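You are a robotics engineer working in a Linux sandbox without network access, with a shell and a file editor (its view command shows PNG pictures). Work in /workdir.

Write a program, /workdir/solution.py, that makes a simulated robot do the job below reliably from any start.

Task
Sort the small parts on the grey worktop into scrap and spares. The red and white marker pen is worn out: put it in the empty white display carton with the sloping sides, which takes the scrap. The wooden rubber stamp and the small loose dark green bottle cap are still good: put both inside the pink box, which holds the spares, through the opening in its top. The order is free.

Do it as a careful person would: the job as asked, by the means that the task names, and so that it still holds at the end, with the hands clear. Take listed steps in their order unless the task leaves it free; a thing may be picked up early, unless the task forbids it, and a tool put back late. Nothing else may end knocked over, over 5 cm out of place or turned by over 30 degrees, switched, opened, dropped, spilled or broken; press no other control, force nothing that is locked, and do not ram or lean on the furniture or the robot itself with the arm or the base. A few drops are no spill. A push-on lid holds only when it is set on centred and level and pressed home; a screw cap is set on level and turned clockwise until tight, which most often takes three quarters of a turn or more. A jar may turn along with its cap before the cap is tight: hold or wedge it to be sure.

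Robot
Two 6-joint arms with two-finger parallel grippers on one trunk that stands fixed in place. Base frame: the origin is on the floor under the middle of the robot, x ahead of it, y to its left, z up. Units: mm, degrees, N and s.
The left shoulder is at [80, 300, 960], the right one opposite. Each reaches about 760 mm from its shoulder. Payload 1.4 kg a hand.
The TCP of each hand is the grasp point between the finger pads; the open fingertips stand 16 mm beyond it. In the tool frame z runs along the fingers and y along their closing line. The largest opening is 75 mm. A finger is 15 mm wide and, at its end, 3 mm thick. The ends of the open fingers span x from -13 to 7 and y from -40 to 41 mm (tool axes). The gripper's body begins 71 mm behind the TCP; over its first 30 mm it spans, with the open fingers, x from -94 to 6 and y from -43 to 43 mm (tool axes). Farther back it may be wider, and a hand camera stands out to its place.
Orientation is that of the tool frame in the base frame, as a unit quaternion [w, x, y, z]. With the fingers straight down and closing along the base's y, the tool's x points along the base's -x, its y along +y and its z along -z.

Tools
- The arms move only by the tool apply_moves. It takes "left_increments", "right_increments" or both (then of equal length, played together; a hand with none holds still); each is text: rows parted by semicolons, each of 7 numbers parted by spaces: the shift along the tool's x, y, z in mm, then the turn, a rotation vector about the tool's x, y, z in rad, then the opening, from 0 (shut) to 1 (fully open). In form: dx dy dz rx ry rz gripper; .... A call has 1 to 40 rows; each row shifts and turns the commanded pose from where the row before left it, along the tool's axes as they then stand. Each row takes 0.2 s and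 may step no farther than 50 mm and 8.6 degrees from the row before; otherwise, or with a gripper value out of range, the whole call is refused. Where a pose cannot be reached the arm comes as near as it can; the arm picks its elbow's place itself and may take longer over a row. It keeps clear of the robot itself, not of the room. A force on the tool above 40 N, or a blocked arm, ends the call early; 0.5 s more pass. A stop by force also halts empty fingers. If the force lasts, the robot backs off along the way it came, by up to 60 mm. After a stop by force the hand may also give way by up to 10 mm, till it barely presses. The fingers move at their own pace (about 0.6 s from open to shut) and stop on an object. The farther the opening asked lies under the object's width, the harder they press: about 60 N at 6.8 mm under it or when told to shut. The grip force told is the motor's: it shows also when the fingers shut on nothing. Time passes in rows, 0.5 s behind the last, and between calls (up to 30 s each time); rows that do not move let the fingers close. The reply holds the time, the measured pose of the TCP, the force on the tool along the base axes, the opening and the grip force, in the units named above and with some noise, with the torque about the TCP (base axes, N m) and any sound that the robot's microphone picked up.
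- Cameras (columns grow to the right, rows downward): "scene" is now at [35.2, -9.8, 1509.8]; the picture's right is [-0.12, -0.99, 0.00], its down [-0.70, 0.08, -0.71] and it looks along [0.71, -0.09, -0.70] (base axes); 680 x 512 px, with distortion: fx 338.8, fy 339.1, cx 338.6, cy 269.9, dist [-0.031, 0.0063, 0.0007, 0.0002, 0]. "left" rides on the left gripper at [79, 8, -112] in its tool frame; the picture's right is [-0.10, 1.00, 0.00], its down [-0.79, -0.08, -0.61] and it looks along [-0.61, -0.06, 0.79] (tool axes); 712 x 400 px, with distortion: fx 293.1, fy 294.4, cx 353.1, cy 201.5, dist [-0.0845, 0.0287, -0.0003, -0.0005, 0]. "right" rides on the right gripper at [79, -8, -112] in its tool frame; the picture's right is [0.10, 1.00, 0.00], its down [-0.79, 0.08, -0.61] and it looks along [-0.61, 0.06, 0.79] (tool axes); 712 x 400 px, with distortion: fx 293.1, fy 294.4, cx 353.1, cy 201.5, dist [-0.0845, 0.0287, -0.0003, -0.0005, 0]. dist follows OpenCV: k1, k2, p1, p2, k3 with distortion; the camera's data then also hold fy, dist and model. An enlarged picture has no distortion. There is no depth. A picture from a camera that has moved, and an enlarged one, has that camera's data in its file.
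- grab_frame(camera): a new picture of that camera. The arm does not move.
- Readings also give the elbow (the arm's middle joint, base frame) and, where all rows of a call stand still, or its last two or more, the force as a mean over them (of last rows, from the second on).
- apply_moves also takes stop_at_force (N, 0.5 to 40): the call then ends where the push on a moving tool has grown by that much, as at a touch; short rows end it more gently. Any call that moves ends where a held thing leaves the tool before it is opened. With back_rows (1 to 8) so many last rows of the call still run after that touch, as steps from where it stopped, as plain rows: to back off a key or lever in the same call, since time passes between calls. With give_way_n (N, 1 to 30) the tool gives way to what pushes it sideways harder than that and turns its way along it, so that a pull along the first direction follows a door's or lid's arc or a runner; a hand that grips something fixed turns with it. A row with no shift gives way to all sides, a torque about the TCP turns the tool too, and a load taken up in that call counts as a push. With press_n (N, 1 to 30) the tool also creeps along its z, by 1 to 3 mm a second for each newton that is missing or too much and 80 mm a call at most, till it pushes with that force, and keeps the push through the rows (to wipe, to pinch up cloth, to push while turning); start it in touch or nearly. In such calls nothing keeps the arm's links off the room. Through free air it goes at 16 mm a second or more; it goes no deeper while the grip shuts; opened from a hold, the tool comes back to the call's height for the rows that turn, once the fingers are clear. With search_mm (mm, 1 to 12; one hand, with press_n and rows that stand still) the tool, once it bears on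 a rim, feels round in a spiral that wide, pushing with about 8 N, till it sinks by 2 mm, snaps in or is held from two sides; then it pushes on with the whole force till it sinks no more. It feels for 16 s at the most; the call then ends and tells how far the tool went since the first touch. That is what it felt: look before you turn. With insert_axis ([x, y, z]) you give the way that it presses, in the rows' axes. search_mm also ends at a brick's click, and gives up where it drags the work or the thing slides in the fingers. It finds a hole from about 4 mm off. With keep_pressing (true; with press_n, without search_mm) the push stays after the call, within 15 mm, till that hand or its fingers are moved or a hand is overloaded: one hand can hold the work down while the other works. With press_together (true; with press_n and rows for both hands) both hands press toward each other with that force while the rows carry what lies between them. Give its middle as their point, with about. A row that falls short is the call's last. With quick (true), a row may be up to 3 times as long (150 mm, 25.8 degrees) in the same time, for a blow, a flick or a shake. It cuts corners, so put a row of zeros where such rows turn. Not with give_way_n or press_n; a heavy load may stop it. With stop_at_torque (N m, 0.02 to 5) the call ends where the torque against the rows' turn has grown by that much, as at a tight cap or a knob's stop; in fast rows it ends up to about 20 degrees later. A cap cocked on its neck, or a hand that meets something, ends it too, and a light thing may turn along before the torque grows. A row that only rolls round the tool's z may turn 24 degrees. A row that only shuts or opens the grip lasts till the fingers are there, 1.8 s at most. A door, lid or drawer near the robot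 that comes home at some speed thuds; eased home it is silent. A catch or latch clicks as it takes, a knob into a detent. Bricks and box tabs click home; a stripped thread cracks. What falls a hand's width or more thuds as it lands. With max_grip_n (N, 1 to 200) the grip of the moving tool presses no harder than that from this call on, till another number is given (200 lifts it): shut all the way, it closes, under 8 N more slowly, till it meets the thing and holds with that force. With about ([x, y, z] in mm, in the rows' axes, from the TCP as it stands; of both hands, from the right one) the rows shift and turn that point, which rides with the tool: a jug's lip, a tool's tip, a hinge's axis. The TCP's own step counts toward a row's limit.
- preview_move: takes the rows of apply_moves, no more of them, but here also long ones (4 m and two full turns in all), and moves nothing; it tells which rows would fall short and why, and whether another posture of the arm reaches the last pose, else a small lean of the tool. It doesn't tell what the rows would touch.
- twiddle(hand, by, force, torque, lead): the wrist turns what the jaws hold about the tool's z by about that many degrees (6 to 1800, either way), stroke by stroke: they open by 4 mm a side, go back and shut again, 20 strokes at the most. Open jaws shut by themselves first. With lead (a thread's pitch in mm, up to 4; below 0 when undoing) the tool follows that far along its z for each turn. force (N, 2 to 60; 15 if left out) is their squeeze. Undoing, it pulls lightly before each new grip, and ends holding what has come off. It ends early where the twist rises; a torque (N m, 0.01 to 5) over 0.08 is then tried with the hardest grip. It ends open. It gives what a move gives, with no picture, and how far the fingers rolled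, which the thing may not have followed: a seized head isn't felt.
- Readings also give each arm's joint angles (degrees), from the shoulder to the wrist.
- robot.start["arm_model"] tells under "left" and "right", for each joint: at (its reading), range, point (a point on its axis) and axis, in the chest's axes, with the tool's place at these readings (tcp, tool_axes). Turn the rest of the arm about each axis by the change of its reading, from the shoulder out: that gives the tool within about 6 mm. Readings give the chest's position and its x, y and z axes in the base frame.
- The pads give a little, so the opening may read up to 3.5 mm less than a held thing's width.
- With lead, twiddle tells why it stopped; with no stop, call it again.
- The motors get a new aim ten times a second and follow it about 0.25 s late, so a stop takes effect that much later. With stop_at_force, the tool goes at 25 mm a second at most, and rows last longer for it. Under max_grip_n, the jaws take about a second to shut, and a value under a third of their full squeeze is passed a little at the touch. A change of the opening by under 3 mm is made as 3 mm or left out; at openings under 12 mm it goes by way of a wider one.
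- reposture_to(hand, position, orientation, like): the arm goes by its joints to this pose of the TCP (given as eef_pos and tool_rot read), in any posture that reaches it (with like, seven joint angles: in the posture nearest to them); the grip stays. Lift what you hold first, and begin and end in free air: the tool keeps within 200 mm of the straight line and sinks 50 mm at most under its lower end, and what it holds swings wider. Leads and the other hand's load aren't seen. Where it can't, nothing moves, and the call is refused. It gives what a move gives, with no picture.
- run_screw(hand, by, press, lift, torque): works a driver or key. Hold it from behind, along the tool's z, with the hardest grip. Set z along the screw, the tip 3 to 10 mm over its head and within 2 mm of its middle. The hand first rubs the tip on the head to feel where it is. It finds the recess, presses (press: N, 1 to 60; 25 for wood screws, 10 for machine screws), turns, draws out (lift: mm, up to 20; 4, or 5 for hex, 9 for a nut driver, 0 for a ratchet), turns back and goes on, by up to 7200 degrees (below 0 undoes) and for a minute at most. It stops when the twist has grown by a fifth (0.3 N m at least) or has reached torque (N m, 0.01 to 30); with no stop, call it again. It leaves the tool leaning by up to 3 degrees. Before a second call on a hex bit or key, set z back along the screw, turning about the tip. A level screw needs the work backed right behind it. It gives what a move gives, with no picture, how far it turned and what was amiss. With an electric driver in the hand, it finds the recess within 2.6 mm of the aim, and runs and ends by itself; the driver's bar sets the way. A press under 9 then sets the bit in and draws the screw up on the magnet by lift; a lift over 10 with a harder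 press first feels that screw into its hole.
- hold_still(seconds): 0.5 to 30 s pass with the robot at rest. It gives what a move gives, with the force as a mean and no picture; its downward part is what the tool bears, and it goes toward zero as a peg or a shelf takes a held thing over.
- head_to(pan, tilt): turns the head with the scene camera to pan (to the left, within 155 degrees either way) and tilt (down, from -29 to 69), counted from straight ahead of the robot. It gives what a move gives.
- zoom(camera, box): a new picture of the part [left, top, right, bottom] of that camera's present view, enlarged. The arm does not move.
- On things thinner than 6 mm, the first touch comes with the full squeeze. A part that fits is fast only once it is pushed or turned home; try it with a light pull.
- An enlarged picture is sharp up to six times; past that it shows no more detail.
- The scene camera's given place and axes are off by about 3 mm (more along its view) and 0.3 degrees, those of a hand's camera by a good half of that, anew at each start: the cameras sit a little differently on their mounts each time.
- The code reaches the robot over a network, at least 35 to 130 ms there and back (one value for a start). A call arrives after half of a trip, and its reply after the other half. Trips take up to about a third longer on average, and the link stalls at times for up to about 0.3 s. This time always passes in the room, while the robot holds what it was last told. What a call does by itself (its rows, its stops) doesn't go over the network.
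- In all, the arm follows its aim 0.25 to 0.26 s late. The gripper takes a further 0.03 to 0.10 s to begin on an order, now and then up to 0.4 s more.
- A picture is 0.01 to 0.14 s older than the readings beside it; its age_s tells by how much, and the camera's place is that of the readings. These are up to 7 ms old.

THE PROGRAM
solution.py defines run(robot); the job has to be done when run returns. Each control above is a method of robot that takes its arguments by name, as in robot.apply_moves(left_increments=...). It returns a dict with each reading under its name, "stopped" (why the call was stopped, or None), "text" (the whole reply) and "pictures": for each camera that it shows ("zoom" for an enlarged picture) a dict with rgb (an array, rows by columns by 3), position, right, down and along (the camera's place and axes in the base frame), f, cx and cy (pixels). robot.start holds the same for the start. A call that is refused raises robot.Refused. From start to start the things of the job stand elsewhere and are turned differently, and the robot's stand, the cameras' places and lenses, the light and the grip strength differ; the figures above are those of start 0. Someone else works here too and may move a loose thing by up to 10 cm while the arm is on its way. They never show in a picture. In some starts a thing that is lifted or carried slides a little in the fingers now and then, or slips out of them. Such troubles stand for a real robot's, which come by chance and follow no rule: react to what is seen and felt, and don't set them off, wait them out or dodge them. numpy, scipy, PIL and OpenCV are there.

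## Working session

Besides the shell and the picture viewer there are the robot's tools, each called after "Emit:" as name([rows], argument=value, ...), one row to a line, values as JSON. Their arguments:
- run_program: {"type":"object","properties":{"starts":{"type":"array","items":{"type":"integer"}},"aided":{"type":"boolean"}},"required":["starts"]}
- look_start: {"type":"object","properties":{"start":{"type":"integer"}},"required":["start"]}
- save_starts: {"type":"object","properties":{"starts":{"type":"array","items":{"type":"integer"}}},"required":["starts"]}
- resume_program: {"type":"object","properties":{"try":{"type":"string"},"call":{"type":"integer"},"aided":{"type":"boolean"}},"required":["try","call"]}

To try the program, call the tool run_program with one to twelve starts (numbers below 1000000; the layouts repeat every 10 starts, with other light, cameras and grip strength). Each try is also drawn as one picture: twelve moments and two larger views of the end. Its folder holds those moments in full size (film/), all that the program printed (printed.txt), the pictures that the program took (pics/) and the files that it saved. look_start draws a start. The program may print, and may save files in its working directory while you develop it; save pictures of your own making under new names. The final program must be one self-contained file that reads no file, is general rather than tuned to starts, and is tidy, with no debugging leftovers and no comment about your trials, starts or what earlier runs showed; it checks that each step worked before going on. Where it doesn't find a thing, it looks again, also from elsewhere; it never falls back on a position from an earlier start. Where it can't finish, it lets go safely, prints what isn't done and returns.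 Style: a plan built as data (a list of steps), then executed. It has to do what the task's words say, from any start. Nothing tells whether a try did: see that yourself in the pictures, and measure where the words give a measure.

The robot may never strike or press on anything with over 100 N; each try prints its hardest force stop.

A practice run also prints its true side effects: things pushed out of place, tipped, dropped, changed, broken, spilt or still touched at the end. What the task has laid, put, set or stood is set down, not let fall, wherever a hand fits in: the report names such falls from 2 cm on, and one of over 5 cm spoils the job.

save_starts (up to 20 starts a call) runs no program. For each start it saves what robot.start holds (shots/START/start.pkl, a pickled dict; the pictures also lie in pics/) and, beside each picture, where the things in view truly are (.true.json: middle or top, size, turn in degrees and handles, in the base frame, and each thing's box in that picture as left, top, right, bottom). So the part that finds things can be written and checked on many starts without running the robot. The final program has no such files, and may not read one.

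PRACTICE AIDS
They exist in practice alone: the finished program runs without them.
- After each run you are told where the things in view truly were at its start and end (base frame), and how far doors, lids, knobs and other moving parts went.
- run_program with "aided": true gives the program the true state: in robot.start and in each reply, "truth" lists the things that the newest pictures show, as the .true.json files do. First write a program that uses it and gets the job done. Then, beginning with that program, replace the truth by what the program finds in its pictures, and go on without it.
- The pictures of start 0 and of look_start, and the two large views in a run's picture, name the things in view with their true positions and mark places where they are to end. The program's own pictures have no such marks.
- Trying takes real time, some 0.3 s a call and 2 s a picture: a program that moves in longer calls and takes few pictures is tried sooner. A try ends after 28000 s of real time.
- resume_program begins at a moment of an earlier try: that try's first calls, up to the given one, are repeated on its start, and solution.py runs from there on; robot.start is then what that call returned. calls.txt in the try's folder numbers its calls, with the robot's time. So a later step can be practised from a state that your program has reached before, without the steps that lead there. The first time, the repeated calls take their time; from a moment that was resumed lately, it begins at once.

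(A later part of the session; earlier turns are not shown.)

```bash
cd /workdir; cat dev/p1_geom.py dev/p2_shapes.py
```

```text
import itertools
from dataclasses import dataclass, field

import cv2
import numpy as np
from scipy.spatial import ConvexHull
from scipy.spatial.transform import Rotation

TOP = 870.0                                   # height of the worktop
WORK_AREA = ((340.0, 830.0), (-470.0, 400.0))  # the x and y range in which things are looked for
UP = np.array([0.0, 0.0, 1.0])


# ---------------------------------------------------------------- poses (4 x 4, also in stacks)

def turn(axis, degrees):
    angle = np.radians(np.asarray(degrees, float))
    i, j = {"x": (1, 2), "y": (2, 0), "z": (0, 1)}[axis]
    pose = np.tile(np.eye(4), angle.shape + (1, 1))
    pose[..., i, i] = pose[..., j, j] = np.cos(angle)
    pose[..., j, i], pose[..., i, j] = np.sin(angle), -np.sin(angle)
    return pose


def shift(x=0.0, y=0.0, z=0.0):
    offset = np.stack(np.broadcast_arrays(x, y, z), -1)
    pose = np.tile(np.eye(4), offset.shape[:-1] + (1, 1))
    pose[..., :3, 3] = offset
    return pose


def nudge(pivot, step):
    """The motion by step = (shift in mm, rotation vector in degrees) about a point."""
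    step = np.asarray(step, float)
    pose = np.tile(np.eye(4), step.shape[:-1] + (1, 1))
    pose[..., :3, :3] = Rotation.from_rotvec(step[..., 3:], degrees=True).as_matrix()
    pose[..., :3, 3] = pivot + step[..., :3] - pose[..., :3, :3] @ pivot
    return pose


def difference(start, end):
    """The step for nudge that takes one pose to another."""
    rotation = Rotation.from_matrix(end[:3, :3] @ start[:3, :3].T)
    return np.r_[end[:3, 3] - start[:3, 3], rotation.as_rotvec(degrees=True)]


def invert(pose):
    return np.linalg.inv(pose)


def carry(pose, points):
    return points @ np.swapaxes(pose[..., :3, :3], -1, -2) + pose[..., None, :3, 3]


def unit(vectors):
    return vectors / np.maximum(np.linalg.norm(vectors, axis=-1, keepdims=True), 1e-9)


def grid(*ranges):
    return [axis.ravel() for axis in np.meshgrid(*ranges, indexing="ij")]


def ramp(value, low, high):
    return np.clip((value - low) / (high - low), 0.0, 1.0)


# ---------------------------------------------------------------- shapes

class Solid:
    """A convex piece of a thing."""

    def __init__(self, points):
        hull = ConvexHull(np.asarray(points, float))
        self.points = hull.points[hull.vertices]
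        self.triangles, self.normals = hull.points[hull.simplices], hull.equations[:, :3]
        self.planes = np.unique(hull.equations.round(4), axis=0)

    def gap(self, points):
        """Distance from the surface, negative inside; never more than the true distance."""
        return (points @ self.planes[:, :3].T + self.planes[:, 3]).max(-1)

    def hides(self, eye, points, grow=0.0):
        start = self.planes[:, :3] @ eye + self.planes[:, 3] - grow
        end = points @ self.planes[:, :3].T + self.planes[:, 3] - grow
        with np.errstate(divide="ignore", invalid="ignore"):
            crossing = start / (start - end)
        enter = np.where(start > 0, np.where(end > 0, 2.0, crossing), 0.0).max(1)
        leave = np.where((start <= 0) & (end > 0), crossing, 1.0).min(1)
        return enter < leave

    def surface(self, spacing):
        """Evenly strewn points of the surface, with their normals."""
        a, b, c = np.swapaxes(self.triangles, 0, 1)
        total = np.cumsum(np.linalg.norm(np.cross(b - a, c - a), axis=1) / 2)
        count = np.arange(int(total[-1] / spacing ** 2) + 1) + 0.5
        face = np.searchsorted(total, count / len(count) * total[-1])
        u, v = np.sqrt(count * 0.7549 % 1)[:, None], (count * 0.5698 % 1)[:, None]
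        return a[face] + u * (b[face] - a[face] + v * (c[face] - b[face])), self.normals[face]

    def outline(self, eye):
        """The closed line along which the piece is seen edge-on."""
        rays = self.points - eye
        ahead = unit(rays.mean(0))
        across = np.linalg.svd(ahead[None])[2][1:]
        flat = 1000 * (rays @ across.T) / np.maximum(rays @ ahead, 1.0)[:, None]
        ring = cv2.convexHull(flat.astype(np.float32), returnPoints=False)[:, 0]
        return self.points[np.r_[ring, ring[0]]]


def block(x, y, z):
    return Solid(list(itertools.product(x, y, z)))


def turned(profile, axis="z"):
    """A round piece from its (place along the axis, radius) pairs."""
    angles = np.arange(24) * np.pi / 12
    points = np.array([(r * np.cos(a), r * np.sin(a), h) for h, r in profile for a in angles])
    return Solid(points if axis == "z" else points[:, [2, 0, 1]])


def along(lines, spacing):
    """Evenly spaced points on polylines, with the lines' directions there."""
    points, directions = [], []
    for line in map(np.asarray, lines):
        steps = np.diff(line, axis=0)
        ends = np.cumsum(np.linalg.norm(steps, axis=1))
        count = max(int(ends[-1] / spacing), 1)
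        places = (np.arange(count) + 0.5) * ends[-1] / count
        part = np.searchsorted(ends, places)
        directions.append(unit(steps[part]))
        points.append(line[part + 1] - directions[-1] * (ends[part] - places)[:, None])
    return np.vstack(points), np.vstack(directions)


PINK, RED, WOOD, GREEN, KHAKI, WHITE = range(6)
UNKNOWN = -1


@dataclass(eq=False)
class Shape:
    """What a thing looks like. Its frame is in the middle of its foot."""
    name: str
    solids: list
    paint: object            # the colour at given points with given normals
    colour: int              # the colour that sets it off from the worktop
    grain: float             # spacing of the points that are compared with a picture
    rests: list              # the ways it can lie, each with the turn after which it looks the same
    lines: list = None       # its sharp edges; round things are known by their outline

    def __post_init__(self):
        points, normals = map(np.vstack, zip(*(solid.surface(self.grain) for solid in self.solids)))
        colours = self.paint(points, normals)
        keep = (colours != UNKNOWN) & (self.gap(points + 0.5 * normals) > 0)
        self.spots, self.normals, self.colours = points[keep], normals[keep], colours[keep]
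        self.corners = np.vstack([solid.points for solid in self.solids])
        self.skin, self.hull = (np.vstack([self.corners] + [solid.surface(spacing)[0] for solid in self.solids])
                                for spacing in (1.3, 5.0))
        self.middle = (self.corners.min(0) + self.corners.max(0)) / 2
        self.radius = np.linalg.norm(self.corners - self.middle, axis=1).max()
        self.rests = [(self.settled(pose), period) for pose, period in self.rests]

    def gap(self, points):
        return np.min([solid.gap(points) for solid in self.solids], axis=0)

    def hides(self, eye, points, grow=0.0):
        return np.any([solid.hides(eye, points, grow) for solid in self.solids], axis=0)

    def settled(self, pose):
        """The turned shape, put with its middle over the origin and its lowest point at height 0."""
        x, y, _ = carry(pose, self.middle[None])[0]
        return shift(-x, -y, -carry(pose, self.corners)[:, 2].min()) @ pose

    def edges(self, eye, spacing):
        """The points of its edges that are seen from eye, with the edges' directions."""
        if self.lines:
            points, directions = along(self.lines, spacing)
            seen = ~self.hides(eye, points, -0.3)
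            return points[seen], directions[seen]
        found = []
        for solid in self.solids:
            points, directions = along([solid.outline(eye)], spacing)
            seen = np.ones(len(points), bool)
            for other in self.solids:
                if other is not solid:
                    seen &= ~other.hides(eye, eye + 1.5 * (points - eye), 0.3)
            found.append((points[seen], directions[seen]))
        return tuple(map(np.vstack, zip(*found)))


def loop(x, y, z):
    return [(x[0], y[0], z), (x[1], y[0], z), (x[1], y[1], z), (x[0], y[1], z), (x[0], y[0], z)]


SLOT = (-7.3, 48.1)  # the opening in the top of the pink box, along the box's x


def pink_box(p=(73, 59.8, 54.2, 54.3, 53.4, 54, 52, -7.3, 48.1)):
    x, y, z, lid_edge, strip_edge, z2, wall, s0, s1 = p
    card = 1.2
    flaps = [[(-x, z), (s0, lid_edge)], [(s1, strip_edge), (x, z2)]]
    solids = [Solid([(a, b, c - d) for a, c in flap for b in (-y, y) for d in (0, card)]) for flap in flaps]
    solids += [block((-x, x), (s * y, s * (y - card)), (0, wall)) for s in (-1, 1)]
    solids += [block((s * x, s * (x - card)), (-y, y), (0, wall)) for s in (-1, 1)]
    solids += [block((-x, x), (-y, y), (0, card))]
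    lines = [[(a, -y, c), (b, -y, d), (b, y, d), (a, y, c), (a, -y, c)] for (a, c), (b, d) in flaps]
    lines += [loop((-x, x), (-y, y), 0)] + [[(a, b, 0), (a, b, wall)] for a in (-x, x) for b in (-y, y)]
    lines += [[(a, b, wall) for a in (s0, s1)] for b in (-y, y)]

    def paint(points, normals):
        label = (points[:, 0] < -38) & (points[:, 2] > wall)
        printed_side = points[:, 1] < -y + 0.5
        return np.where(label, UNKNOWN, np.where(printed_side, RED, PINK))

    return Shape("pink box", solids, paint, PINK, 14, [(np.eye(4), 360)], lines)


def white_carton(p=(61, 91, 2.7, 1, 13.8, -61, 20, 56, 91, 93, 13.8)):
    x, y, card, floor, a, b, c, d, e, f, lip = p
    rim = [(-y, a), (b, c), (d, e), (y, f)]
    solids = [block((-x, x), (-y, y), (0, floor)), block((-x, x), (-y, card - y), (0, lip)),
              block((-x, x), (y - card, y), (0, 88)), block((-58, 20), (y - card, y), (88, 94))]
    lines = [loop((-x, x), (-y, y), 0), [(-x, -y, lip), (x, -y, lip)],
             [(card - x, y - card, floor), (x - card, y - card, floor)]]
    for s in (-1, 1):
        for piece in (rim[:2], rim[1:]):
            side = piece + [(piece[0][0], 0), (piece[-1][0], 0)]
            solids.append(Solid([(s * a, b, c) for a in (x, x - card) for b, c in side]))
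        lines += [[(s * a, b, c) for b, c in rim] for a in (x, x - card)]
        lines += [[(s * x, b, 0), (s * x, b, c)] for b, c in (rim[0], rim[-1])]
        lines += [[(s * (x - card), b, floor) for b in (card - y, y - card)]]

    def paint(points, normals):
        inward = (points[:, :2] * normals[:, :2]).sum(1) < -40
        high = points[:, 1] > -70
        return np.where(inward & high, KHAKI, np.where((normals[:, 2] > 0.5) & (points[:, 2] > 2), UNKNOWN, WHITE))

    return Shape("white carton", solids, paint, KHAKI, 14, [(np.eye(4), 360)], lines)


def rubber_stamp(p=(30.7, 14.8, 17.1, 4.3, 9.8, 7, 34, 16, 60.5, 44.6, 10.6)):
    x, y, z, r, foot, neck, waist, ball, knob, h, rh = p
    base = Solid([(sx * (x - a), sy * (y - b), c) for sx in (-1, 1) for sy in (-1, 1)
                  for a, b, c in [(r / 2, r / 2, 0), (0, r / 2, 4), (r / 2, 0, 4), (0, r / 2, z - r / 2), (r / 2, 0, z - r / 2), (r / 2, r / 2, z)]])
    dome = [(knob + (78 - knob) * np.sin(a), ball * np.cos(a)) for a in np.radians([-20, 0, 18, 36, 54, 72, 86])]
    solids = [base, turned([(z, foot), (waist, neck)]), turned([(waist, neck), (h, rh)]), turned([(h, rh)] + dome)]

    def paint(points, normals):
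        label = (points[:, 2] < z - 2) & (normals[:, 2] < 0.5) & (np.abs(normals[:, 0]) < 0.5)
        return np.where(label, UNKNOWN, WOOD)

    rests = [(np.eye(4), 180), (turn("x", 88), 360), (turn("y", 90), 360), (turn("y", 110), 360)]
    return Shape("rubber stamp", solids, paint, WOOD, 5, rests)


def bottle_cap(p=(12, 28, 1.4)):
    r, h, c = p
    solids = [turned([(0, r), (h - c, r), (h, r - c)])]
    return Shape("bottle cap", solids, lambda points, normals: np.full(len(points), GREEN), GREEN, 4,
                 [(np.eye(4), 1), (turn("y", 90), 180)])


def marker_pen(p=(67.5, 8.4, 9, 2, 19.5)):
    end, barrel, cap, c, joint = p
    solids = [turned([(-end, barrel - 1), (1 - end, barrel), (joint, barrel)], "x"),
              turned([(joint, cap), (end - 4, cap), (end, cap - c)], "x")]

    def paint(points, normals):
        x = points[:, 0]
        return np.where((x > 22) | (x < -61), RED, np.where((x < 16) & (x > -57), WHITE, UNKNOWN))

    return Shape("marker pen", solids, paint, RED, 5, [(np.eye(4), 360)])


BOX, CARTON, STAMP, CAP, PEN = SHAPES = pink_box(), white_carton(), rubber_stamp(), bottle_cap(), marker_pen()


# ---------------------------------------------------------------- the hand, in the tool frame

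FINGER = [(16, -8, 3), (0, -17, 6), (-20, -33, 11), (-40, -56, 18), (-60, -94, 27), (-75, -94, 27)]  # z, back, thickness
PALM = [block((-94, 6), (-43, 43), (-60, -101))]


def fingers(width):
    """The pieces of both fingers at that opening."""
    return [Solid([(x, side * (width / 2 + y), z) for z, back, thick in FINGER[k:k + 3]
                   for x in (back, 7) for y in (0, thick)]) for side in (-1, 1) for k in (0, 2, 3)]
```

```bash
cd /workdir; cat dev/p3_see.py
```

```text
# ---------------------------------------------------------------- pictures

def band(value, low, high, soft):
    return ramp(value, low - soft, low + soft) * ramp(value, high + soft, high - soft)


def sample(image, pixels):
    """The image at the given pixels (..., 2), interpolated; 0 outside it."""
    flat = pixels.reshape(-1, 2).astype(np.float32)
    padded = np.zeros((-(-max(len(flat), 1) // 512) * 512, 2), np.float32)
    padded[:len(flat)] = np.clip(flat, -9, 9999)
    values = cv2.remap(image, padded.reshape(-1, 512, 2), None, cv2.INTER_LINEAR)
    return values.reshape((-1,) + image.shape[2:])[:len(flat)].reshape(pixels.shape[:-1] + image.shape[2:])


class View:
    """A picture without distortion, with its camera's pose and its colours sorted into classes."""

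    def __init__(self, picture, grey=None):
        self.focal = np.array([picture["f"], picture.get("fy", picture["f"])])
        self.centre = np.array([picture["cx"], picture["cy"]])
        rgb = picture["rgb"]
        if "dist" in picture:
            matrix = np.vstack([np.c_[np.diag(self.focal), self.centre], UP])
            rgb = cv2.undistort(rgb, matrix, np.asarray(picture["dist"], float))
        self.rgb = rgb = rgb.astype(np.float32)
        self.size = np.array(rgb.shape[1::-1])
        axes = np.column_stack([picture[key] for key in ("right", "down", "along")])
        self.pose = shift(*picture["position"])
        self.pose[:3, :3] = Rotation.from_matrix(axes).as_matrix()
        self.grey = self.worktop_grey() if grey is None else grey
        self.classes = self.colour_classes()
        mix = np.array([[0.33, 0.34, 0.33], [1.2, -1.2, 0.0], [0.0, -1.2, 1.2]], np.float32)
        self.tones = cv2.GaussianBlur(rgb * (80 / self.grey).astype(np.float32), (0, 0), 0.8) @ mix.T
        self.blurs = {}

    def project(self, points, pose=None):
        local = carry(invert(self.pose if pose is None else pose), points)
        return self.centre + self.focal * local[..., :2] / np.maximum(local[..., 2:], 1.0)

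    def shows(self, pixels, border=2):
        return ((pixels >= border) & (pixels < self.size - 1 - border)).all(-1)

    def worktop_grey(self):
        """The worktop's colour here: the light and the camera's cast are judged by it."""
        x, y = grid(np.arange(430, 850, 7.0), np.arange(-350, 250, 7.0))
        pixels = self.project(np.c_[x, y, np.full(len(x), TOP)])
        colours = sample(cv2.blur(self.rgb, (5, 5)), pixels[self.shows(pixels)])
        if len(colours) < 200:
            colours = self.rgb[::5, ::5].reshape(-1, 3)
        logs = np.log(colours + 6)
        plain = (np.abs(logs[:, 0] - logs[:, 1] + 0.1) < 0.2) & (np.abs(logs[:, 2] - logs[:, 1] - 0.2) < 0.25)
        logs = logs[plain] if plain.sum() > 50 else logs
        logs = logs[logs.mean(1) >= np.percentile(logs.mean(1), 30)]
        return np.exp(np.median(logs - logs[:, 1:2], axis=0) + np.median(logs[:, 1]))

    def colour_classes(self):
        logs = np.log((cv2.GaussianBlur(self.rgb, (0, 0), 1.0) + 6) / self.grey)
        red, blue, light = logs[..., 0] - logs[..., 1], logs[..., 2] - logs[..., 1], logs.mean(2)
        hue, depth = np.degrees(np.arctan2(blue, red)), np.hypot(red, blue)
        maps = {PINK: band(hue, 10, 50, 4) * ramp(depth, 0.3, 0.45),
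                RED: band(hue, -28, 10, 4) * ramp(depth, 0.3, 0.45),
                WOOD: band(hue, -71, -30, 5) * ramp(depth, 0.2, 0.32),
                GREEN: band(hue, -165, -95, 7) * ramp(depth, 0.1, 0.22) * ramp(light, 0.1, -0.2),
                KHAKI: band(hue, -105, -50, 10) * band(depth, 0.09, 0.5, 0.04) * ramp(light, 0.3, 0.0),
                WHITE: ramp(light, -0.1, 0.35) * ramp(depth, 0.32, 0.2)}
        return [maps[colour].astype(np.float32) for colour in sorted(maps)]

    def blurred(self, sigma):
        """The colour classes and the edge tensor (xx, xy, yy), as seen with that much blur."""
        if sigma not in self.blurs:
            tones = cv2.GaussianBlur(self.tones, (0, 0), 0.8)
            dx, dy = (cv2.Sobel(tones, cv2.CV_32F, i, 1 - i) / 8 for i in (1, 0))
            tensor = np.dstack([(a * b).sum(2) for a, b in ((dx, dx), (dx, dy), (dy, dy))])
            power = tensor[..., :1] + tensor[..., 2:]
            tensor /= power + 6 * np.median(power) + 4
            self.blurs[sigma] = ([cv2.GaussianBlur(image, (0, 0), sigma) for image in self.classes],
                                 cv2.GaussianBlur(tensor, (0, 0), sigma) * (1 + sigma / 4))
        return self.blurs[sigma]


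class Marks:
    """The points of a thing that a camera at eye would see: coloured spots, edges, and a halo round it."""

    def __init__(self, shape, pose, eye, screens=(), spacing=None):
        own_eye = carry(invert(pose), eye[None])[0]
        self.colour = shape.colour
        facing = (unit(own_eye - shape.spots) * shape.normals).sum(1) > 0.25
        spots, colours = shape.spots[facing], shape.colours[facing]
        seen = ~shape.hides(own_eye, spots, -0.3)
        edges, directions = shape.edges(own_eye, spacing or shape.grain)
        side = unit(np.cross(directions, edges - own_eye)) * max(shape.grain / 2, 4)
        halo = np.vstack([edges + side, edges - side])
        halo = halo[~shape.hides(own_eye, own_eye + 2 * (halo - own_eye), 2.0)]
        spots, colours = carry(pose, spots[seen]), colours[seen]
        edges, directions, halo = carry(pose, edges), directions @ pose[:3, :3].T, carry(pose, halo)
        self.whole = len(edges)
        open_to = [self.unscreened(points, eye, screens) for points in (spots, edges, halo)]
        self.spots, self.colours = spots[open_to[0]], colours[open_to[0]]
        self.edges, self.directions, self.halo = edges[open_to[1]], directions[open_to[1]], halo[open_to[2]]

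    @staticmethod
    def unscreened(points, eye, screens):
        seen = np.ones(len(points), bool)
        for solids, pose in screens:
            local = carry(invert(pose), np.vstack([eye, points]))
            for solid in solids:
                seen &= ~solid.hides(local[0], local[1:], 1.0)
        return seen

    def normals(self, view, camera):
        step = view.project(self.edges + self.directions, camera) - view.project(self.edges, camera)
        return unit(step)[:, ::-1] * (1, -1)

    def colour_match(self, view, cameras, sigma):
        """How well the colours agree, up to 1, for each pose of the camera."""
        classes = view.blurred(sigma)[0]
        pixels = view.project(self.spots, cameras)
        shares = []
        for colour in np.unique(self.colours):
            own = pixels[:, self.colours == colour]
            shares.append((sample(classes[colour], own).sum(1), view.shows(own).sum(1)))
        hits, counts = np.moveaxis(np.array(shares, float).reshape(-1, 2, len(cameras)), 1, 0)
        weights = np.sqrt(counts)
        inside = (hits / np.maximum(weights, 1)).sum(0) / np.maximum(weights.sum(0), 3)
        pixels = view.project(self.halo, cameras)
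        return inside - sample(classes[self.colour], pixels).sum(1) / np.maximum(view.shows(pixels).sum(1), 5)

    def edge_match(self, view, cameras, sigma):
        """How well the edges agree, up to about 1, for each pose of the camera."""
        x, y = self.normals(view, cameras[len(cameras) // 2]).T
        pixels = view.project(self.edges, cameras)
        tensor = sample(view.blurred(sigma)[1], pixels)
        across = (tensor * np.c_[x * x, 2 * x * y, y * y]).sum(-1)
        agreeing = 1.5 * across - 0.5 * (tensor[..., 0] + tensor[..., 2])
        return agreeing.sum(1) / np.maximum(view.shows(pixels).sum(1), 10)

    def match(self, view, cameras, sigma):
        return self.colour_match(view, cameras, sigma) + self.edge_match(view, cameras, sigma)

    def measure(self, view, camera, reach):
        """Finds the picture's edge next to each edge point: pixel, normal and weight."""
        pixels, normals = view.project(self.edges, camera), self.normals(view, camera)
        offsets = np.arange(-reach - 1.5, reach + 1.6, 0.5)
        places = pixels[:, None] + offsets[:, None] * normals[:, None]
        profile = np.mean([sample(view.tones, places + k * normals[:, None, ::-1] * (1, -1))
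                           for k in (-1.5, 0, 1.5)], axis=0)
        slope = np.linalg.norm(profile[:, 2:] - profile[:, :-2], axis=2)
        before, here, after = slope[:, :-2], slope[:, 1:-1], slope[:, 2:]
        offsets = offsets[2:-2]
        merit = np.sqrt(here) * (here >= before) * (here > after) * np.exp(-0.5 * (offsets / (0.7 * reach)) ** 2)
        best = np.arange(len(pixels)), merit.argmax(1)
        bend = np.minimum(before[best] - 2 * here[best] + after[best], -1e-6)
        offset = offsets[best[1]] + 0.25 * np.clip((before[best] - after[best]) / bend, -1, 1)
        weight = ramp(here[best], 1.2, 4.0) * (merit[best] > 0) * view.shows(pixels, reach + 3)
        return pixels + offset[:, None] * normals, normals, weight


@dataclass(eq=False)
class Freedom:
    """How far a pose may be changed to fit a picture: spreads for the six numbers of a nudge."""
    pose: np.ndarray
    spread: tuple
    pivot: np.ndarray = None
    step: np.ndarray = field(default_factory=lambda: np.zeros(6))

    def fitted(self, change=0.0):
        return nudge(self.pose[:3, 3] if self.pivot is None else self.pivot, self.step + change) @ self.pose


FIXED = (1e-4,) * 6


def on_level(slide, swing, height=1e-4):
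    return slide, slide, height, 1e-4, 1e-4, swing


def fit_edges(view, camera, things, screens=(), reaches=(8, 5, 3, 2, 2)):
    """Moves the camera and the things (shape: Freedom) till their edges lie on the picture's.

    Gives, for each thing, the share of its edge points in view that were met, and their number."""
    freedoms = [camera] + list(things.values())
    probes = np.vstack([np.zeros(6), 0.01 * np.eye(6)])
    prior = np.concatenate([freedom.spread for freedom in freedoms]) ** -2.0
    support = {}
    for reach in reaches:
        found = []
        for shape, freedom in things.items():
            others = [(other.solids, f.fitted()) for other, f in things.items() if other is not shape]
            marks = Marks(shape, freedom.fitted(), camera.fitted()[:3, 3], list(screens) + others, shape.grain / 3)
            in_view = view.shows(view.project(marks.edges, camera.fitted()), reach + 3).sum()
            found.append((carry(invert(freedom.fitted()), marks.edges), in_view,
                          *marks.measure(view, camera.fitted(), reach)))
        for _ in range(4):
            steps = np.concatenate([freedom.step for freedom in freedoms])
            matrix, vector = np.diag(prior), -prior * steps
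            for k, ((shape, freedom), (points, in_view, pixels, normals, weight)) in enumerate(
                    zip(things.items(), found), 1):
                seen = np.concatenate([view.project(carry(freedom.fitted(), points), camera.fitted(probes)),
                                       view.project(carry(freedom.fitted(probes[1:]), points), camera.fitted())])
                misses = ((seen - pixels) * normals).sum(-1)
                slopes = (misses[1:] - misses[0]) / 0.01
                trust = weight * np.maximum(1 - (misses[0] / (0.9 * reach)) ** 2, 0) ** 2 / reach ** 2
                columns = np.r_[0:6, 6 * k:6 * k + 6]
                matrix[np.ix_(columns, columns)] += (slopes * trust) @ slopes.T
                vector[columns] -= slopes @ (trust * misses[0])
                support[shape] = (weight * (np.abs(misses[0]) < 1.2)).sum() / max(in_view, 1), in_view
            for freedom, change in zip(freedoms, np.linalg.solve(matrix, vector).reshape(-1, 6)):
                freedom.step = freedom.step + change
    return support


def search(view, shape, rests, area=WORK_AREA, level=TOP, screens=(), keep=4):
    """The likeliest poses of a thing that rests at the given height, as (match, pose), best first."""
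    pitch, tile = shape.grain * 0.7 + 1, 110.0
    offsets = shift(*grid(*[np.arange(-tile / 2, tile / 2, pitch)] * 2))
    sigma = 2.0 if shape.grain < 10 else 4.0
    found = []
    for x, y in zip(*grid(*(np.arange(low + tile / 2, high + tile / 2, tile) for low, high in area))):
        around = np.c_[tuple(grid(*(c + np.arange(-70, 70, 4.0) for c in (x, y)), [level + shape.middle[2]]))]
        if sample(view.classes[shape.colour], view.project(around)).sum() < 4:
            continue
        for rest, period in rests:
            for yaw in np.arange(0, period, 12):
                pose = shift(x, y, level) @ turn("z", yaw) @ rest
                marks = Marks(shape, pose, view.pose[:3, 3], screens, 1.5 * shape.grain)
                match = marks.match(view, invert(offsets) @ view.pose, sigma)
                found.append((match.max(), offsets[match.argmax()] @ pose))
    best = []
    for match, pose in sorted(found, key=lambda entry: -entry[0]):
        steps = [np.abs(difference(pose, other)) for _, other in best]
        if len(best) < keep and all(step[:3].max() > 20 or step[3:].max() > 20 for step in steps):
            best.append((match, pose))
    return best


def settle(view, shape, pose, screens=(), reaches=(6, 4, 3, 2, 2)):
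    """Fits a resting thing to a picture, starting near it. Gives how well it fits, up to 2, and its pose."""
    pivot = carry(pose, shape.middle[None])[0]
    scale = view.focal[0] / np.linalg.norm(pivot - view.pose[:3, 3])
    x, y, yaw = grid(np.arange(-6, 7, 2.0), np.arange(-6, 7, 2.0), np.arange(-9, 10, 3.0))
    motions = nudge(pivot, np.c_[x, y, 0 * x, 0 * x, 0 * x, yaw])
    match = Marks(shape, pose, view.pose[:3, 3], screens).match(view, invert(motions) @ view.pose, round(1 + scale))
    freedom = Freedom(motions[match.argmax()] @ pose, on_level(10, 10), pivot)
    share, _ = fit_edges(view, Freedom(view.pose, FIXED), {shape: freedom}, screens, reaches)[shape]
    colours = Marks(shape, freedom.fitted(), view.pose[:3, 3], screens).colour_match(view, view.pose[None], 1)[0]
    return share + colours, freedom.fitted()


def align(view, camera, things, screens, rng, weights=None):
    """Brings a camera whose pose is only roughly known close enough for fit_edges."""
    spread = np.array(camera.spread, float)
    scatter = np.diag(spread ** 2) * 1.5
    for sigma, rounds in ((8, 4), (4, 3), (2, 3)):
        pose = camera.fitted()
        marks = {shape: Marks(shape, place, pose[:3, 3], list(screens) + [
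            (other.solids, there) for other, there in things.items() if other is not shape])
            for shape, place in things.items()}
        for _ in range(rounds):
            changes = rng.multivariate_normal(np.zeros(6), scatter, 400)
            changes[200] = 0
            cameras = camera.fitted(changes)
            merit = -0.02 * (((camera.step + changes) / spread) ** 2).sum(1)
            for shape, mark in marks.items():
                in_view = view.shows(view.project(mark.edges, pose)).sum() / max(mark.whole, 1)
                if in_view > 0.15:
                    merit += min(2 * in_view, 1) * (weights or {}).get(shape, 1) * mark.match(view, cameras, sigma)
            best = changes[np.argsort(-merit)[:25]]
            camera.step = camera.step + best.mean(0)
            scatter = 0.25 * scatter + 1.1 * np.cov(best.T)
```

```bash
cd /workdir; cat dev/p4_arm.py; cat dev/tp.py
```

```text
# ---------------------------------------------------------------- the arms

UPPER_ARM, FOREARM, WRIST = 264.0, np.array([245.0, 60.0]), 73.9
WRIST_TO_TCP = np.array([44.0, 0.0, 166.4])
JOINT_LOW = np.array([-120.0, -85.0, 2.0, -87.0, -72.0, -117.0])
JOINT_HIGH = np.array([120.0, 115.0, 170.0, 87.0, 72.0, 117.0])
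WIDEST = 75.0


class Trouble(Exception):
    """A step has not worked; the plan has to be made anew."""


def pointing(heading, tilt):
    """The tool with level jaws and its fingers tilted from straight down towards the heading."""
    return turn("z", heading) @ turn("y", 180.0 - np.asarray(tilt))


class Arm:
    """One arm. Its poses are those of the room as the cameras see it, not those of its readings."""

    def __init__(self, robot, side):
        self.robot, self.side = robot, side
        start = robot.start
        self.base = np.add(start["chest position"], start["arm_model"][side]["point"][1])
        self.base[:2] = np.add(start["chest position"], start["arm_model"][side]["point"][0])[:2]
        self.note(start)
        self.aim, self.opening = self.read, WIDEST
        self.mount = invert(self.read) @ View(start["pictures"][side]).pose
        self.offset, self.twist = np.zeros(3), np.eye(4)
        self.holding = self.grip = None
        outward = np.sign(self.base[1])
        self.parked = shift(self.base[0] + 160, self.base[1] + 90 * outward, TOP + 150) @ pointing(30 * outward, 10)

    def note(self, reply):
        self.read = shift(*reply[self.side + "_eef_pos"])
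        self.read[:3, :3] = Rotation.from_quat(np.roll(reply[self.side + "_tool_rot"], -1)).as_matrix()
        self.width = reply[self.side + "_width"]

    @property
    def pose(self):
        return self.seen(self.read)

    def seen(self, read):
        return shift(*self.offset) @ read @ self.twist

    def as_read(self, pose):
        read = (pose.reshape(-1, 4) @ self.twist.T).reshape(pose.shape)
        read[..., :3, 3] -= self.offset
        return read

    def correct(self, read, true):
        """Takes in where the hand truly is at a reading."""
        self.offset, self.twist = true[:3, 3] - read[:3, 3], np.eye(4)
        self.twist[:3, :3] = read[:3, :3].T @ true[:3, :3]

    def forward(self, joints):
        swing, shoulder, elbow, pitch, yaw, roll = np.moveaxis(joints, -1, 0)
        return self.seen(shift(*self.base) @ turn("z", swing) @ shift(20) @ turn("y", shoulder)
                         @ shift(z=UPPER_ARM) @ turn("y", elbow - 90) @ shift(FOREARM[0], 0, FOREARM[1])
                         @ turn("y", pitch) @ shift(WRIST) @ turn("z", yaw) @ turn("x", roll) @ turn("y", 90)
                         @ shift(*WRIST_TO_TCP))

    def inverse(self, pose):
        """The joint angles for poses, and the room that is left to the nearest limit, in degrees."""
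        x, y, z, place = np.moveaxis(self.as_read(pose)[..., :3, :], (-1, -2), (0, 1))
        wrist = [place[i] - WRIST_TO_TCP[0] * x[i] - WRIST_TO_TCP[2] * z[i] - self.base[i] for i in range(3)]
        out = np.hypot(wrist[0], wrist[1])
        cos, sin = wrist[0] / out, wrist[1] / out
        pitch = np.arctan2(-z[2], cos * z[0] + sin * z[1])
        yaw = np.arcsin(np.clip(cos * z[1] - sin * z[0], -1, 1))
        roll = np.arctan2(cos * x[1] - sin * x[0], cos * y[1] - sin * y[0])
        out, high = out - 20 - WRIST * np.cos(pitch), wrist[2] + WRIST * np.sin(pitch)
        span, forearm = np.hypot(out, high), np.hypot(*FOREARM)
        bend = np.arccos(np.clip((span ** 2 - UPPER_ARM ** 2 - forearm ** 2) / (2 * UPPER_ARM * forearm), -1, 1))
        shoulder = np.arctan2(out, high) - np.arctan2(forearm * np.sin(bend), UPPER_ARM + forearm * np.cos(bend))
        elbow = bend + np.arctan2(FOREARM[1], FOREARM[0])
        joints = np.degrees(np.stack([np.arctan2(sin, cos), shoulder, elbow,
                                      pitch + np.pi / 2 - shoulder - elbow, yaw, roll], -1))
        room = np.minimum(joints - JOINT_LOW, JOINT_HIGH - joints).min(-1)
        return joints, np.minimum(room, (UPPER_ARM + forearm - span) / 2 - 1)

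    def send(self, aims, **options):
        """Plays the commanded poses as rows. Gives the reason if the robot stopped."""
        rows = []
        for aim in aims:
            step = difference(np.eye(4), invert(self.aim) @ aim)
            rows.append(" ".join(f"{v:.5f}" for v in (*step[:3], *np.radians(step[3:]), self.opening / WIDEST)))
            self.aim = aim
        for first in range(0, len(rows), 40):
            reply = self.robot.apply_moves(**{self.side + "_increments": ";".join(rows[first:first + 40])}, **options)
            self.note(reply)
            if reply["stopped"]:
                self.aim = self.read
                return reply["stopped"]
        lag = np.abs(difference(self.read, self.aim))
        if lag[:3].max() > 20 or lag[3:].max() > 5:
            self.aim = self.read
        return None

    def follow(self, path, pace=24.0, keep_lag=False, **options):
        """Goes through the poses at that many mm a row, starting and ending gently."""
        aims = self.as_read(np.array(path))
        if keep_lag:
            lag = difference(self.read, self.aim)
            aims = np.array([nudge(aim[:3, 3], lag) @ aim for aim in aims])
        aims = np.concatenate([self.aim[None], aims])
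        steps = np.array([difference(a, b) for a, b in zip(aims, aims[1:])])
        lengths = np.maximum(np.linalg.norm(steps[:, :3], axis=1), 4 * np.linalg.norm(steps[:, 3:], axis=1)) + 1e-6
        ends = np.cumsum(lengths)
        count = int(ends[-1] / pace) + 1
        strides = np.minimum(np.minimum(np.arange(1, count + 3), np.arange(count + 2, 0, -1)), 3.0)
        strides = strides if count > 1 else np.ones(1)
        places = np.minimum(np.cumsum(strides) / strides.sum() * ends[-1], ends[-1])
        rows = [nudge(aims[k, :3, 3], steps[k] * (1 - (ends[k] - place) / lengths[k])) @ aims[k]
                for place, k in zip(places, np.searchsorted(ends, places))]
        return self.send(rows + rows[-1:], **options)

    def set_jaws(self, opening, **options):
        self.opening = opening
        return self.send([self.aim] * (2 if opening else 6), **options)
import sys,pickle,time,json,types
exec(''.join(open(f'dev/{f}.py').read() for f in ['p1_geom','p2_shapes','p3_see','p4_arm','p5_plan']))
NAMES={BOX:'pink sweets box',CARTON:'display carton',STAMP:'rubber stamp',CAP:'lid',PEN:'marker pen'}
def layout(s):
    tr={t['name']:t for t in json.load(open(f'shots/{s}/pics/000_scene.true.json'))['things']}
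    return {sh:shift(*tr[NAMES[sh]]['centre'][:2],TOP)@turn('z',tr[NAMES[sh]]['yaw'])@sh.rests[0][0] for sh in SHAPES}
def planner(things,s=0):
    robot=types.SimpleNamespace(start=pickle.load(open(f'shots/{s}/start.pkl','rb'))); arms=[Arm(robot,h) for h in ('left','right')]
    P=np.vstack([carry(T,sh.corners) for sh,T in things.items()]); area=((P[:,0].min()-20,P[:,0].max()+20),(P[:,1].min()-200,P[:,1].max()+120))
    hull=ConvexHull(np.array([T[:2,3] for T in things.values()])); g=np.c_[tuple(grid(np.arange(380,800,10.),np.arange(-400,400,10.)))]
    g=g[(g@hull.equations[:,:2].T+hull.equations[:,2]).max(1)<15]
    return Planner(arms,things,area,g)
def desc(T): 
    z=T[:3,2]; return 'tilt %d az %d yz %d'%(np.degrees(np.arccos(-z[2])),np.degrees(np.arctan2(z[1],z[0])),np.degrees(np.arcsin(T[2,1])))
def report(pl,steps):
    for st in steps:
        arm=[a for a in pl.arms if a.side==st.side][0]; part=PARTS[st.shape]; tool=pl.things[st.shape]@st.grasp
        costs,grasps=pl.taking(arm,part); k=np.abs(grasps-st.grasp).reshape(-1,16).max(1).argmin()
        c,d=leaving_costs(arm,part,pl.terrain(st.shape),st.goal[None],part.grips[k:k+1],45); t2=st.goal@part.grips[k]
        print('   ',st.shape.name,st.side,st.container and st.container.name,st.end,'cost %.1f take %.1f'%(st.cost,costs[k]),desc(tool),'room %d'%arm.inverse(tool)[1],'->',st.goal[:2,3].round(),desc(t2),'room %d'%arm.inverse(t2)[1],'leave %.1f drop %.0f tip %.0f'%(c[0,0],d[0,0],np.degrees(np.arccos(min(1,st.goal[2,2])))))
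        pl=pl.moved(st.shape,st.goal)
if __name__=='__main__':
    for s in map(int,sys.argv[1:]):
        pl=planner(layout(s),s); t0=time.time()
        if s==0:
            for a in pl.arms: q,room=a.inverse(a.parked); print(q.round(),room, np.abs(a.forward(q)-a.parked).max())
        steps=pl.plan([PEN,CAP,STAMP]); print(s,'%.0fs'%(time.time()-t0)); report(pl,steps); sys.stdout.flush()
```

```bash
cd /workdir; cat dev/p5_plan.py
```

```text
# ---------------------------------------------------------------- room for the hand

def hand_points(opening):
    """Points on the hand: those of the fingers' ends, and those of all the rest."""
    ends, rest = [], []
    heights, backs, thicknesses = np.array(FINGER, float)[::-1].T
    for z in (16, 12, 8, 4, 0, -5, -10, -15, -20, -25, -30, -40, -50, -60, -75):
        back, thick = np.interp(z, heights, backs), np.interp(z, heights, thicknesses)
        (ends if z >= -30 else rest).extend(
            (x, side * (opening / 2 + y), z) for x in (7, back) for y in (0, thick) for side in (-1, 1))
    rest += itertools.product((6,), np.linspace(-43, 43, 7), (-60, -80, -101))
    rest += itertools.product((-25, -60, -94), (-43, 0, 43), (-60, -101))
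    rest += itertools.product(np.arange(-10, 75, 10), (-12, 12), (-116,))
    rest += [(x, y, z) for x, z in ((69, -122), (78, -113), (88, -104), (95, -111), (102, -119), (84, -138))
             for y in (-20, 0, 20)]
    rest += [(55 * np.cos(a) - 44, 55 * np.sin(a), z) for a in np.arange(10) * np.pi / 5 for z in (-150, -210)]
    return np.array(ends, float), np.array(rest, float)


# Grades of clearance, from tight to ample: sideways and upward room in mm for the fingers'
# ends and a held thing, the same for the rest of the hand, and what making do with it costs.
GRADES = [((2, 0.5), (6, 4), 14.0), ((4, 1), (10, 7), 5.0), ((6, 1), (14, 11), 2.0), ((10, 1), (22, 16), 0.0)]
CELL, CORNER, CELLS = 2.0, np.array([100.0, -700.0]), (450, 700)


class Terrain:
    """The heights of the things on the worktop. What clears them can also leave straight upward."""

    def __init__(self, things, known_area):
        self.heights = np.full(CELLS, TOP, np.float32)
        for shape, pose in things.items():
            points = carry(pose, shape.skin)
            np.maximum.at(self.heights.reshape(-1), self.cells(points[:, 0], points[:, 1]), points[:, 2])
        x, y = (CORNER[i] + CELL * index for i, index in enumerate(np.indices(CELLS)))
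        (near, far), (right, left) = known_area
        self.unknown = (x > far) | ((x > near) & ((y < right) | (y > left)))
        self.widenings = {}

    @staticmethod
    def cells(x, y):
        i, j = (np.clip(((v - CORNER[k]) / CELL + 0.5).astype(np.int32), 0, CELLS[k] - 1) for k, v in enumerate((x, y)))
        return i * CELLS[1] + j

    def widened(self, margin):
        if margin not in self.widenings:
            reach = np.arange(-(margin // CELL), margin // CELL + 1) * CELL
            disc = (np.hypot(*np.meshgrid(reach, reach)) <= margin + 0.9).astype(np.uint8)
            self.widenings[margin] = np.where(self.unknown, TOP + 200, cv2.dilate(self.heights, disc)).reshape(-1)
        return self.widenings[margin]

    def lifts(self, poses, points, margins):
        """For each (sideways, upward) margin: how far each pose must rise for the points to keep it."""
        points = np.c_[points, np.ones(len(points))].T.astype(np.float32)
        poses = np.reshape(poses, (-1, 4, 4)).astype(np.float32)
        lifts = np.zeros((len(margins), len(poses)))
        for first in range(0, len(poses), 1000):
            x, y, z = (poses[first:first + 1000, k] @ points for k in range(3))
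            cells = self.cells(x, y)
            for k, (sideways, upward) in enumerate(margins):
                lifts[k, first:first + 1000] = (self.widened(sideways)[cells] - z).max(1) + upward
        return lifts

    def hand_lifts(self, tools, opening):
        """For each grade of clearance: how far each pose of the hand must rise."""
        return np.maximum(*(self.lifts(tools, points, [grade[k] for grade in GRADES])
                            for k, points in enumerate(hand_points(opening))))


# ---------------------------------------------------------------- ways to hold and to set down

@dataclass(eq=False)
class Part:
    """A thing to be put away, and the ways to hold it."""
    shape: Shape
    home: Shape
    width: float        # between the pads when it is held
    squeeze: float      # N
    open_to_take: float
    open_to_leave: float
    grips: np.ndarray   # poses of the tool in the thing's frame
    costs: np.ndarray   # of each grip
    twins: np.ndarray   # the motions that leave the thing as it is


def pen_part():
    place, tilt, flip, depth = grid([-40, -20, 0, 14, 36], np.arange(-30, 56, 5.0), [0, 180], [7.0, 5.0])
    grips = shift(place) @ pointing(flip, tilt)
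    tips = carry(grips, np.array([(7.0, 0, 16), (-8.0, 0, 16)]))[..., 2].min(1)
    grips = shift(z=-tips - depth) @ grips @ shift(2)
    costs = (place / 22.0) ** 2 + 1.5 * (place > 20) + 1.5 * (7 - depth) + (tilt / 35) ** 2
    return Part(PEN, CARTON, 17, 30, 44, 31, grips, costs, turn("x", np.arange(-15, 16, 7.5)))


def cap_part():
    height, tilt, depth = grid([14.0, 17.0, 20.0], np.arange(-60, 151, 5.0), [4.0, 8.0])
    grips = shift(z=height) @ pointing(0, tilt) @ shift(2, 0, -depth)
    costs = np.abs(height - 17) / 3 + (depth - 4) / 4
    spins = turn("z", np.arange(0, 360, 7.5))
    return Part(CAP, BOX, 24, 20, 50, 34, grips, costs, np.concatenate([spins, shift(z=28) @ turn("x", 180) @ spins]))


def stamp_part():
    heading, tilt, roll, depth = grid(np.arange(0, 360, 10.0), np.r_[-30:40:10, 40:70:5, 70:130:10], [-15, 0, 15], [3, 7])
    grips = shift(z=61) @ pointing(heading, tilt) @ turn("z", roll) @ shift((9 - depth) / 2, 0, -depth)
    return Part(STAMP, BOX, 32, 30, 62, 52, grips, np.abs(roll) / 6 + (depth - 3) / 3, np.eye(4)[None])


PARTS = {part.shape: part for part in (pen_part(), cap_part(), stamp_part())}
SLOT_MIDDLE = sum(SLOT) / 2


def laid(shape, frames, attitudes, level):
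    """The thing in each attitude, with its middle over its frame's origin and its lowest point at that level."""
    settled = np.array([shape.settled(attitude) for attitude in attitudes])
    return (shift(z=level) @ frames[:, None] @ settled).reshape(-1, 4, 4)


def berths(shape, end):
    """Poses in which to let a thing go, in its container's frame, and their costs.

    The cap and the stamp share the opening of the box: end tells which end of it is meant."""
    if shape is PEN:
        x, y, yaw = grid([-24, -12, 0, 12, 24], [-20, -10, 0, 10], np.r_[54:127:6, 234:307:6])
        pitch, roll = grid([-16, -8, 0, 8, 16], [-30, -15, 0, 15, 30])
        attitudes, costs = turn("y", pitch) @ turn("x", roll), np.abs(pitch) / 2.5 + np.abs(roll) / 20
    elif shape is CAP:
        x, y, yaw = grid(SLOT_MIDDLE + np.array([-8, -4, 0, 4, 8]), end * np.array([34, 38]), np.arange(0, 360, 7.5))
        pitch, roll = grid([-10, 0, 8, 16, 24], [-15, 0, 15])
        attitudes, costs = turn("y", -pitch) @ turn("x", roll), (pitch ** 2 + roll ** 2) / 50
    else:
        x, y, yaw = grid([SLOT_MIDDLE], end * np.array([14, 17, 20, 23]), [80, 90, 100, 260, 270, 280])
        pitch, roll = grid([-10, 0, 10], [-10, 0, 10])
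        attitudes, costs = turn("y", pitch) @ turn("x", roll), np.hypot(pitch, roll) / 2.5
    return laid(shape, shift(x, y) @ turn("z", yaw), attitudes, 1.2), np.tile(costs, len(x))


def stopovers(shape, spots, lying):
    """Poses in which to let a thing go on the worktop, their costs, and the poses it then settles in."""
    step = {PEN: 20, CAP: 10, STAMP: 30}[shape]
    spot, yaw = grid(np.arange(len(spots)), np.arange(0, 180 if shape is STAMP and not lying else 360, step))
    frames = shift(*spots[spot].T) @ turn("z", yaw)
    upright = shape.rests[0][0]
    ways = [(upright, upright, 0.0)]
    if lying and shape is STAMP:
        ways += [(turn("x", tilt), upright, 4.0) for tilt in (-18, 18)] + [(shape.rests[1][0],) * 2 + (0.0,)]
    released, settled, costs = zip(*ways)
    return laid(shape, frames, released, TOP), np.tile(costs, len(frames)), laid(shape, frames, settled, TOP)


def combined(poses, grips):
    """Every pose with every grip: (poses, grips, 4, 4)."""
    product = poses.reshape(-1, 4).astype(np.float32) @ np.hstack(grips).astype(np.float32)
    return product.reshape(len(poses), 4, len(grips), 4).swapaxes(1, 2)


def posture_costs(arm, tools, rise):
    """The cost of the arm's postures at the poses and that far above them; infinite where out of reach."""
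    joints, room = arm.inverse(tools)
    above = tools.copy()
    above[..., 2, 3] += rise
    room = np.minimum(room, arm.inverse(above)[1] + 3)
    costs = 12 * ramp(room, 14, 0) ** 2 + (joints[..., 4] / 50) ** 2 + (joints[..., 5] / 90) ** 2
    return np.where(room > 3, costs, np.inf)


def in_reach(arm, tools):
    near = (tools[..., 2, 2] < -0.2) & (np.abs(tools[..., 2, 1]) < 0.55)
    near[near] = arm.inverse(tools[near])[1] > 3
    return near


def taking_costs(arm, part, terrain, poses, grips):
    """The cost of taking the thing at each pose with each grip."""
    tools = combined(poses, grips)
    costs = np.full(tools.shape[:2], np.inf)
    able = in_reach(arm, tools)
    fits = terrain.hand_lifts(tools[able], part.open_to_take) <= 0.1
    clearance = np.where(fits, np.array([[grade[2]] for grade in GRADES]), np.inf).min(0)
    costs[able] = clearance + posture_costs(arm, tools[able], 45)
    return costs


def leaving_costs(arm, part, terrain, poses, grips, rise):
    """The cost of letting the thing go at each pose with each grip, and how far above the pose that must be."""
    own = terrain.lifts(poses, part.shape.hull, [(grade[0][0], -2.0) for grade in GRADES])
    usable = own[0] < 40
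    costs, drops = np.full((2, len(poses), len(grips)), np.inf)
    if usable.any():
        tools = combined(poses[usable], grips)
        able = in_reach(arm, tools)
        where = np.flatnonzero(usable)[np.nonzero(able)[0]], np.nonzero(able)[1]
        tools = tools[able]
        lifts = np.maximum(terrain.hand_lifts(tools, part.open_to_leave), 0)
        each = 0.35 * lifts + 1.5 * np.maximum(lifts - 13, 0) + np.array([[grade[2]] for grade in GRADES])
        each[(lifts > 40) | (own[:, where[0]] > lifts)] = np.inf
        drops[where] = lifts[each.argmin(0), np.arange(len(tools))]
        tools[:, 2, 3] += drops[where]
        costs[where] = each.min(0) + posture_costs(arm, tools, np.maximum(rise - drops[where], 20))
    return costs, drops


# ---------------------------------------------------------------- the plan

STOPOVER_COST = 16.0


@dataclass
class Step:
    """Take a thing with one hand and set it down: in its container, or on the worktop on its way there."""
    shape: Shape
    side: str
    container: Shape     # None for the worktop
    end: int
    grasp: np.ndarray    # pose of the tool, in the frame of the thing as it lies
    goal: np.ndarray     # pose in which the thing is let go
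    cost: float


class Planner:
    def __init__(self, arms, things, known_area, spots):
        self.arms, self.things, self.known_area, self.spots = arms, things, known_area, spots
        self.terrains = {}

    def moved(self, shape, pose):
        return Planner(self.arms, {**self.things, shape: pose}, self.known_area, self.spots)

    def terrain(self, without=None):
        if without not in self.terrains:
            things = {shape: pose for shape, pose in self.things.items() if shape is not without}
            self.terrains[without] = Terrain(things, self.known_area)
        return self.terrains[without]

    def taking(self, arm, part):
        """For each grip: the least cost of taking the thing where it lies, and the grasp that has it."""
        costs = taking_costs(arm, part, self.terrain(), self.things[part.shape] @ part.twins, part.grips)
        return costs.min(0) + part.costs, part.twins[costs.argmin(0)] @ part.grips

    def leaving(self, arm, part, grips, goals, goal_costs, rise):
        """For each grip: the least cost of setting the thing down, the goal that has it, and the drop there."""
        best = []
        for some in np.array_split(grips, len(grips) * len(goals) // 300000 + 1):
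            costs, drops = leaving_costs(arm, part, self.terrain(part.shape), goals, some, rise)
            costs += goal_costs[:, None]
            choice = costs.argmin(0), np.arange(len(some))
            best.append((costs[choice], goals[choice[0]], drops[choice]))
        return map(np.concatenate, zip(*best))

    def berths(self, part, end):
        poses, costs = berths(part.shape, end)
        return self.things[part.home] @ poses, costs, 65 if part.home is BOX else 45

    def transfer(self, arm, part, container, end, goals, bias=0.0):
        """The best step from where the thing lies to one of the goals; None if there is none."""
        costs, grasps = self.taking(arm, part)
        costs = costs + (bias(grasps) if bias else 0.0)
        able = np.flatnonzero(costs < min(costs.min() + 14, 1e9))
        if not len(able):
            return None
        more, poses, _ = self.leaving(arm, part, part.grips[able], *goals)
        k = (costs[able] + more).argmin()
        step = Step(part.shape, arm.side, container, end, grasps[able[k]], poses[k], costs[able[k]] + more[k])
        return step if np.isfinite(step.cost) else None

    def free_spots(self, shape):
        """A few places on the worktop where the thing has room to stand for a while."""
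        room = shape.radius + 18
        ring = np.array([(r * np.cos(a), r * np.sin(a), TOP) for a in np.arange(16) * np.pi / 8 for r in (room, room / 2)])
        free = self.spots[self.terrain(shape).lifts(shift(*self.spots.T), ring, [(10, 0)])[0] < 0.5]
        spots = []
        for spot in sorted(free, key=lambda p: max(np.linalg.norm(p - arm.base[:2]) for arm in self.arms)):
            if len(spots) < (14 if shape is CAP else 6) and all(np.linalg.norm(spot - p) > 45 for p in spots):
                spots.append(spot)
        return np.array(spots).reshape(-1, 2)

    def detour(self, part, end):
        """The best first step of a way that leads over one or two stops on the worktop."""
        spots = self.free_spots(part.shape)
        if not len(spots):
            return None
        goals, goal_costs, settled = stopovers(part.shape, spots, self.things[part.shape][2, 2] < 0.9)
        terrain, tables = self.terrain(part.shape), []
        for arm in self.arms:
            take = taking_costs(arm, part, terrain, settled, part.grips) + part.costs
            useful = np.flatnonzero(take.min(0) < 14)
            if len(useful):
                leave = leaving_costs(arm, part, terrain, goals, part.grips[useful], 45)[0] + goal_costs[:, None]
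                finish = next(self.leaving(arm, part, part.grips[useful], *self.berths(part, end)))
                tables.append((take[:, useful], leave, finish))
        onward = np.full(len(goals), np.inf)
        for _ in range(2):
            for take, leave, finish in tables:
                further = (leave + onward[:, None]).min(0) + STOPOVER_COST
                onward = np.minimum(onward, (take + np.minimum(finish, further)).min(1))
        goals = goals, goal_costs + onward + STOPOVER_COST, 45
        return cheapest(self.transfer(arm, part, None, end, goals) for arm in self.arms)

    def way(self, shape, end, stops=2):
        """The steps that take one thing to its container; None if there are none."""
        part = PARTS[shape]
        step = cheapest(self.transfer(arm, part, part.home, end, self.berths(part, end)) for arm in self.arms)
        if stops and (step is None or step.cost > STOPOVER_COST + 10):
            step = cheapest([step, self.detour(part, end)])
        if step is None or step.container:
            return step and [step]
        upright = shape.rests[0][0]
        frame = step.goal @ invert(upright)
        settled = step.goal if frame[2, 2] < 0.9 else shift(*frame[:2, 3], TOP) @ turn("z", heading(frame)) @ upright
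        onward = self.moved(shape, settled).way(shape, end, stops - 1)
        return onward and [step] + onward

    def ends(self, shape):
        """The ends of the box's opening that a thing may take."""
        if shape is PEN:
            return [0]
        other = STAMP if shape is CAP else CAP
        if other in self.things and is_home(other, self.things):
            return [-1 if middle_in(other, BOX, self.things)[1] > 0 else 1]
        return [-1, 1]

    def plan(self, shapes):
        """The steps that put away as many of these things as can be, in the easiest order."""
        queue, least = [(0.0, [], self, tuple(shapes))], {}
        while True:
            queue.sort(key=lambda entry: entry[0] + sum(least.get(shape, 0) for shape in entry[3]))
            cost, steps, planner, left = queue.pop(0)
            if not left:
                return steps
            queue.append((cost + 1000 * len(left), steps, planner, ()))
            for shape in left:
                for end in planner.ends(shape):
                    way = planner.way(shape, end)
                    if way:
                        least[shape] = min(least.get(shape, np.inf), way[0].cost + 2)
                        queue.append((cost + way[0].cost, steps + way, planner.moved(shape, way[-1].goal),
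                                      tuple(other for other in left if other is not shape)))


def cheapest(steps):
    return min((step for step in steps if step), key=lambda step: step.cost, default=None)


def heading(pose):
    return np.degrees(np.arctan2(pose[1, 0] - pose[0, 1], pose[0, 0] + pose[1, 1]))


def middle_in(shape, container, things):
    return carry(invert(things[container]) @ things[shape], shape.middle[None])[0]


def is_home(shape, things):
    """Whether the thing rests on the floor of its container."""
    home = PARTS[shape].home
    corners = carry(invert(things[home]) @ things[shape], shape.corners)
    within = (np.abs(corners[:, :2]) < home.corners[:, :2].max(0) + 4).all()
    return within and corners[:, 2].min() < 15
```

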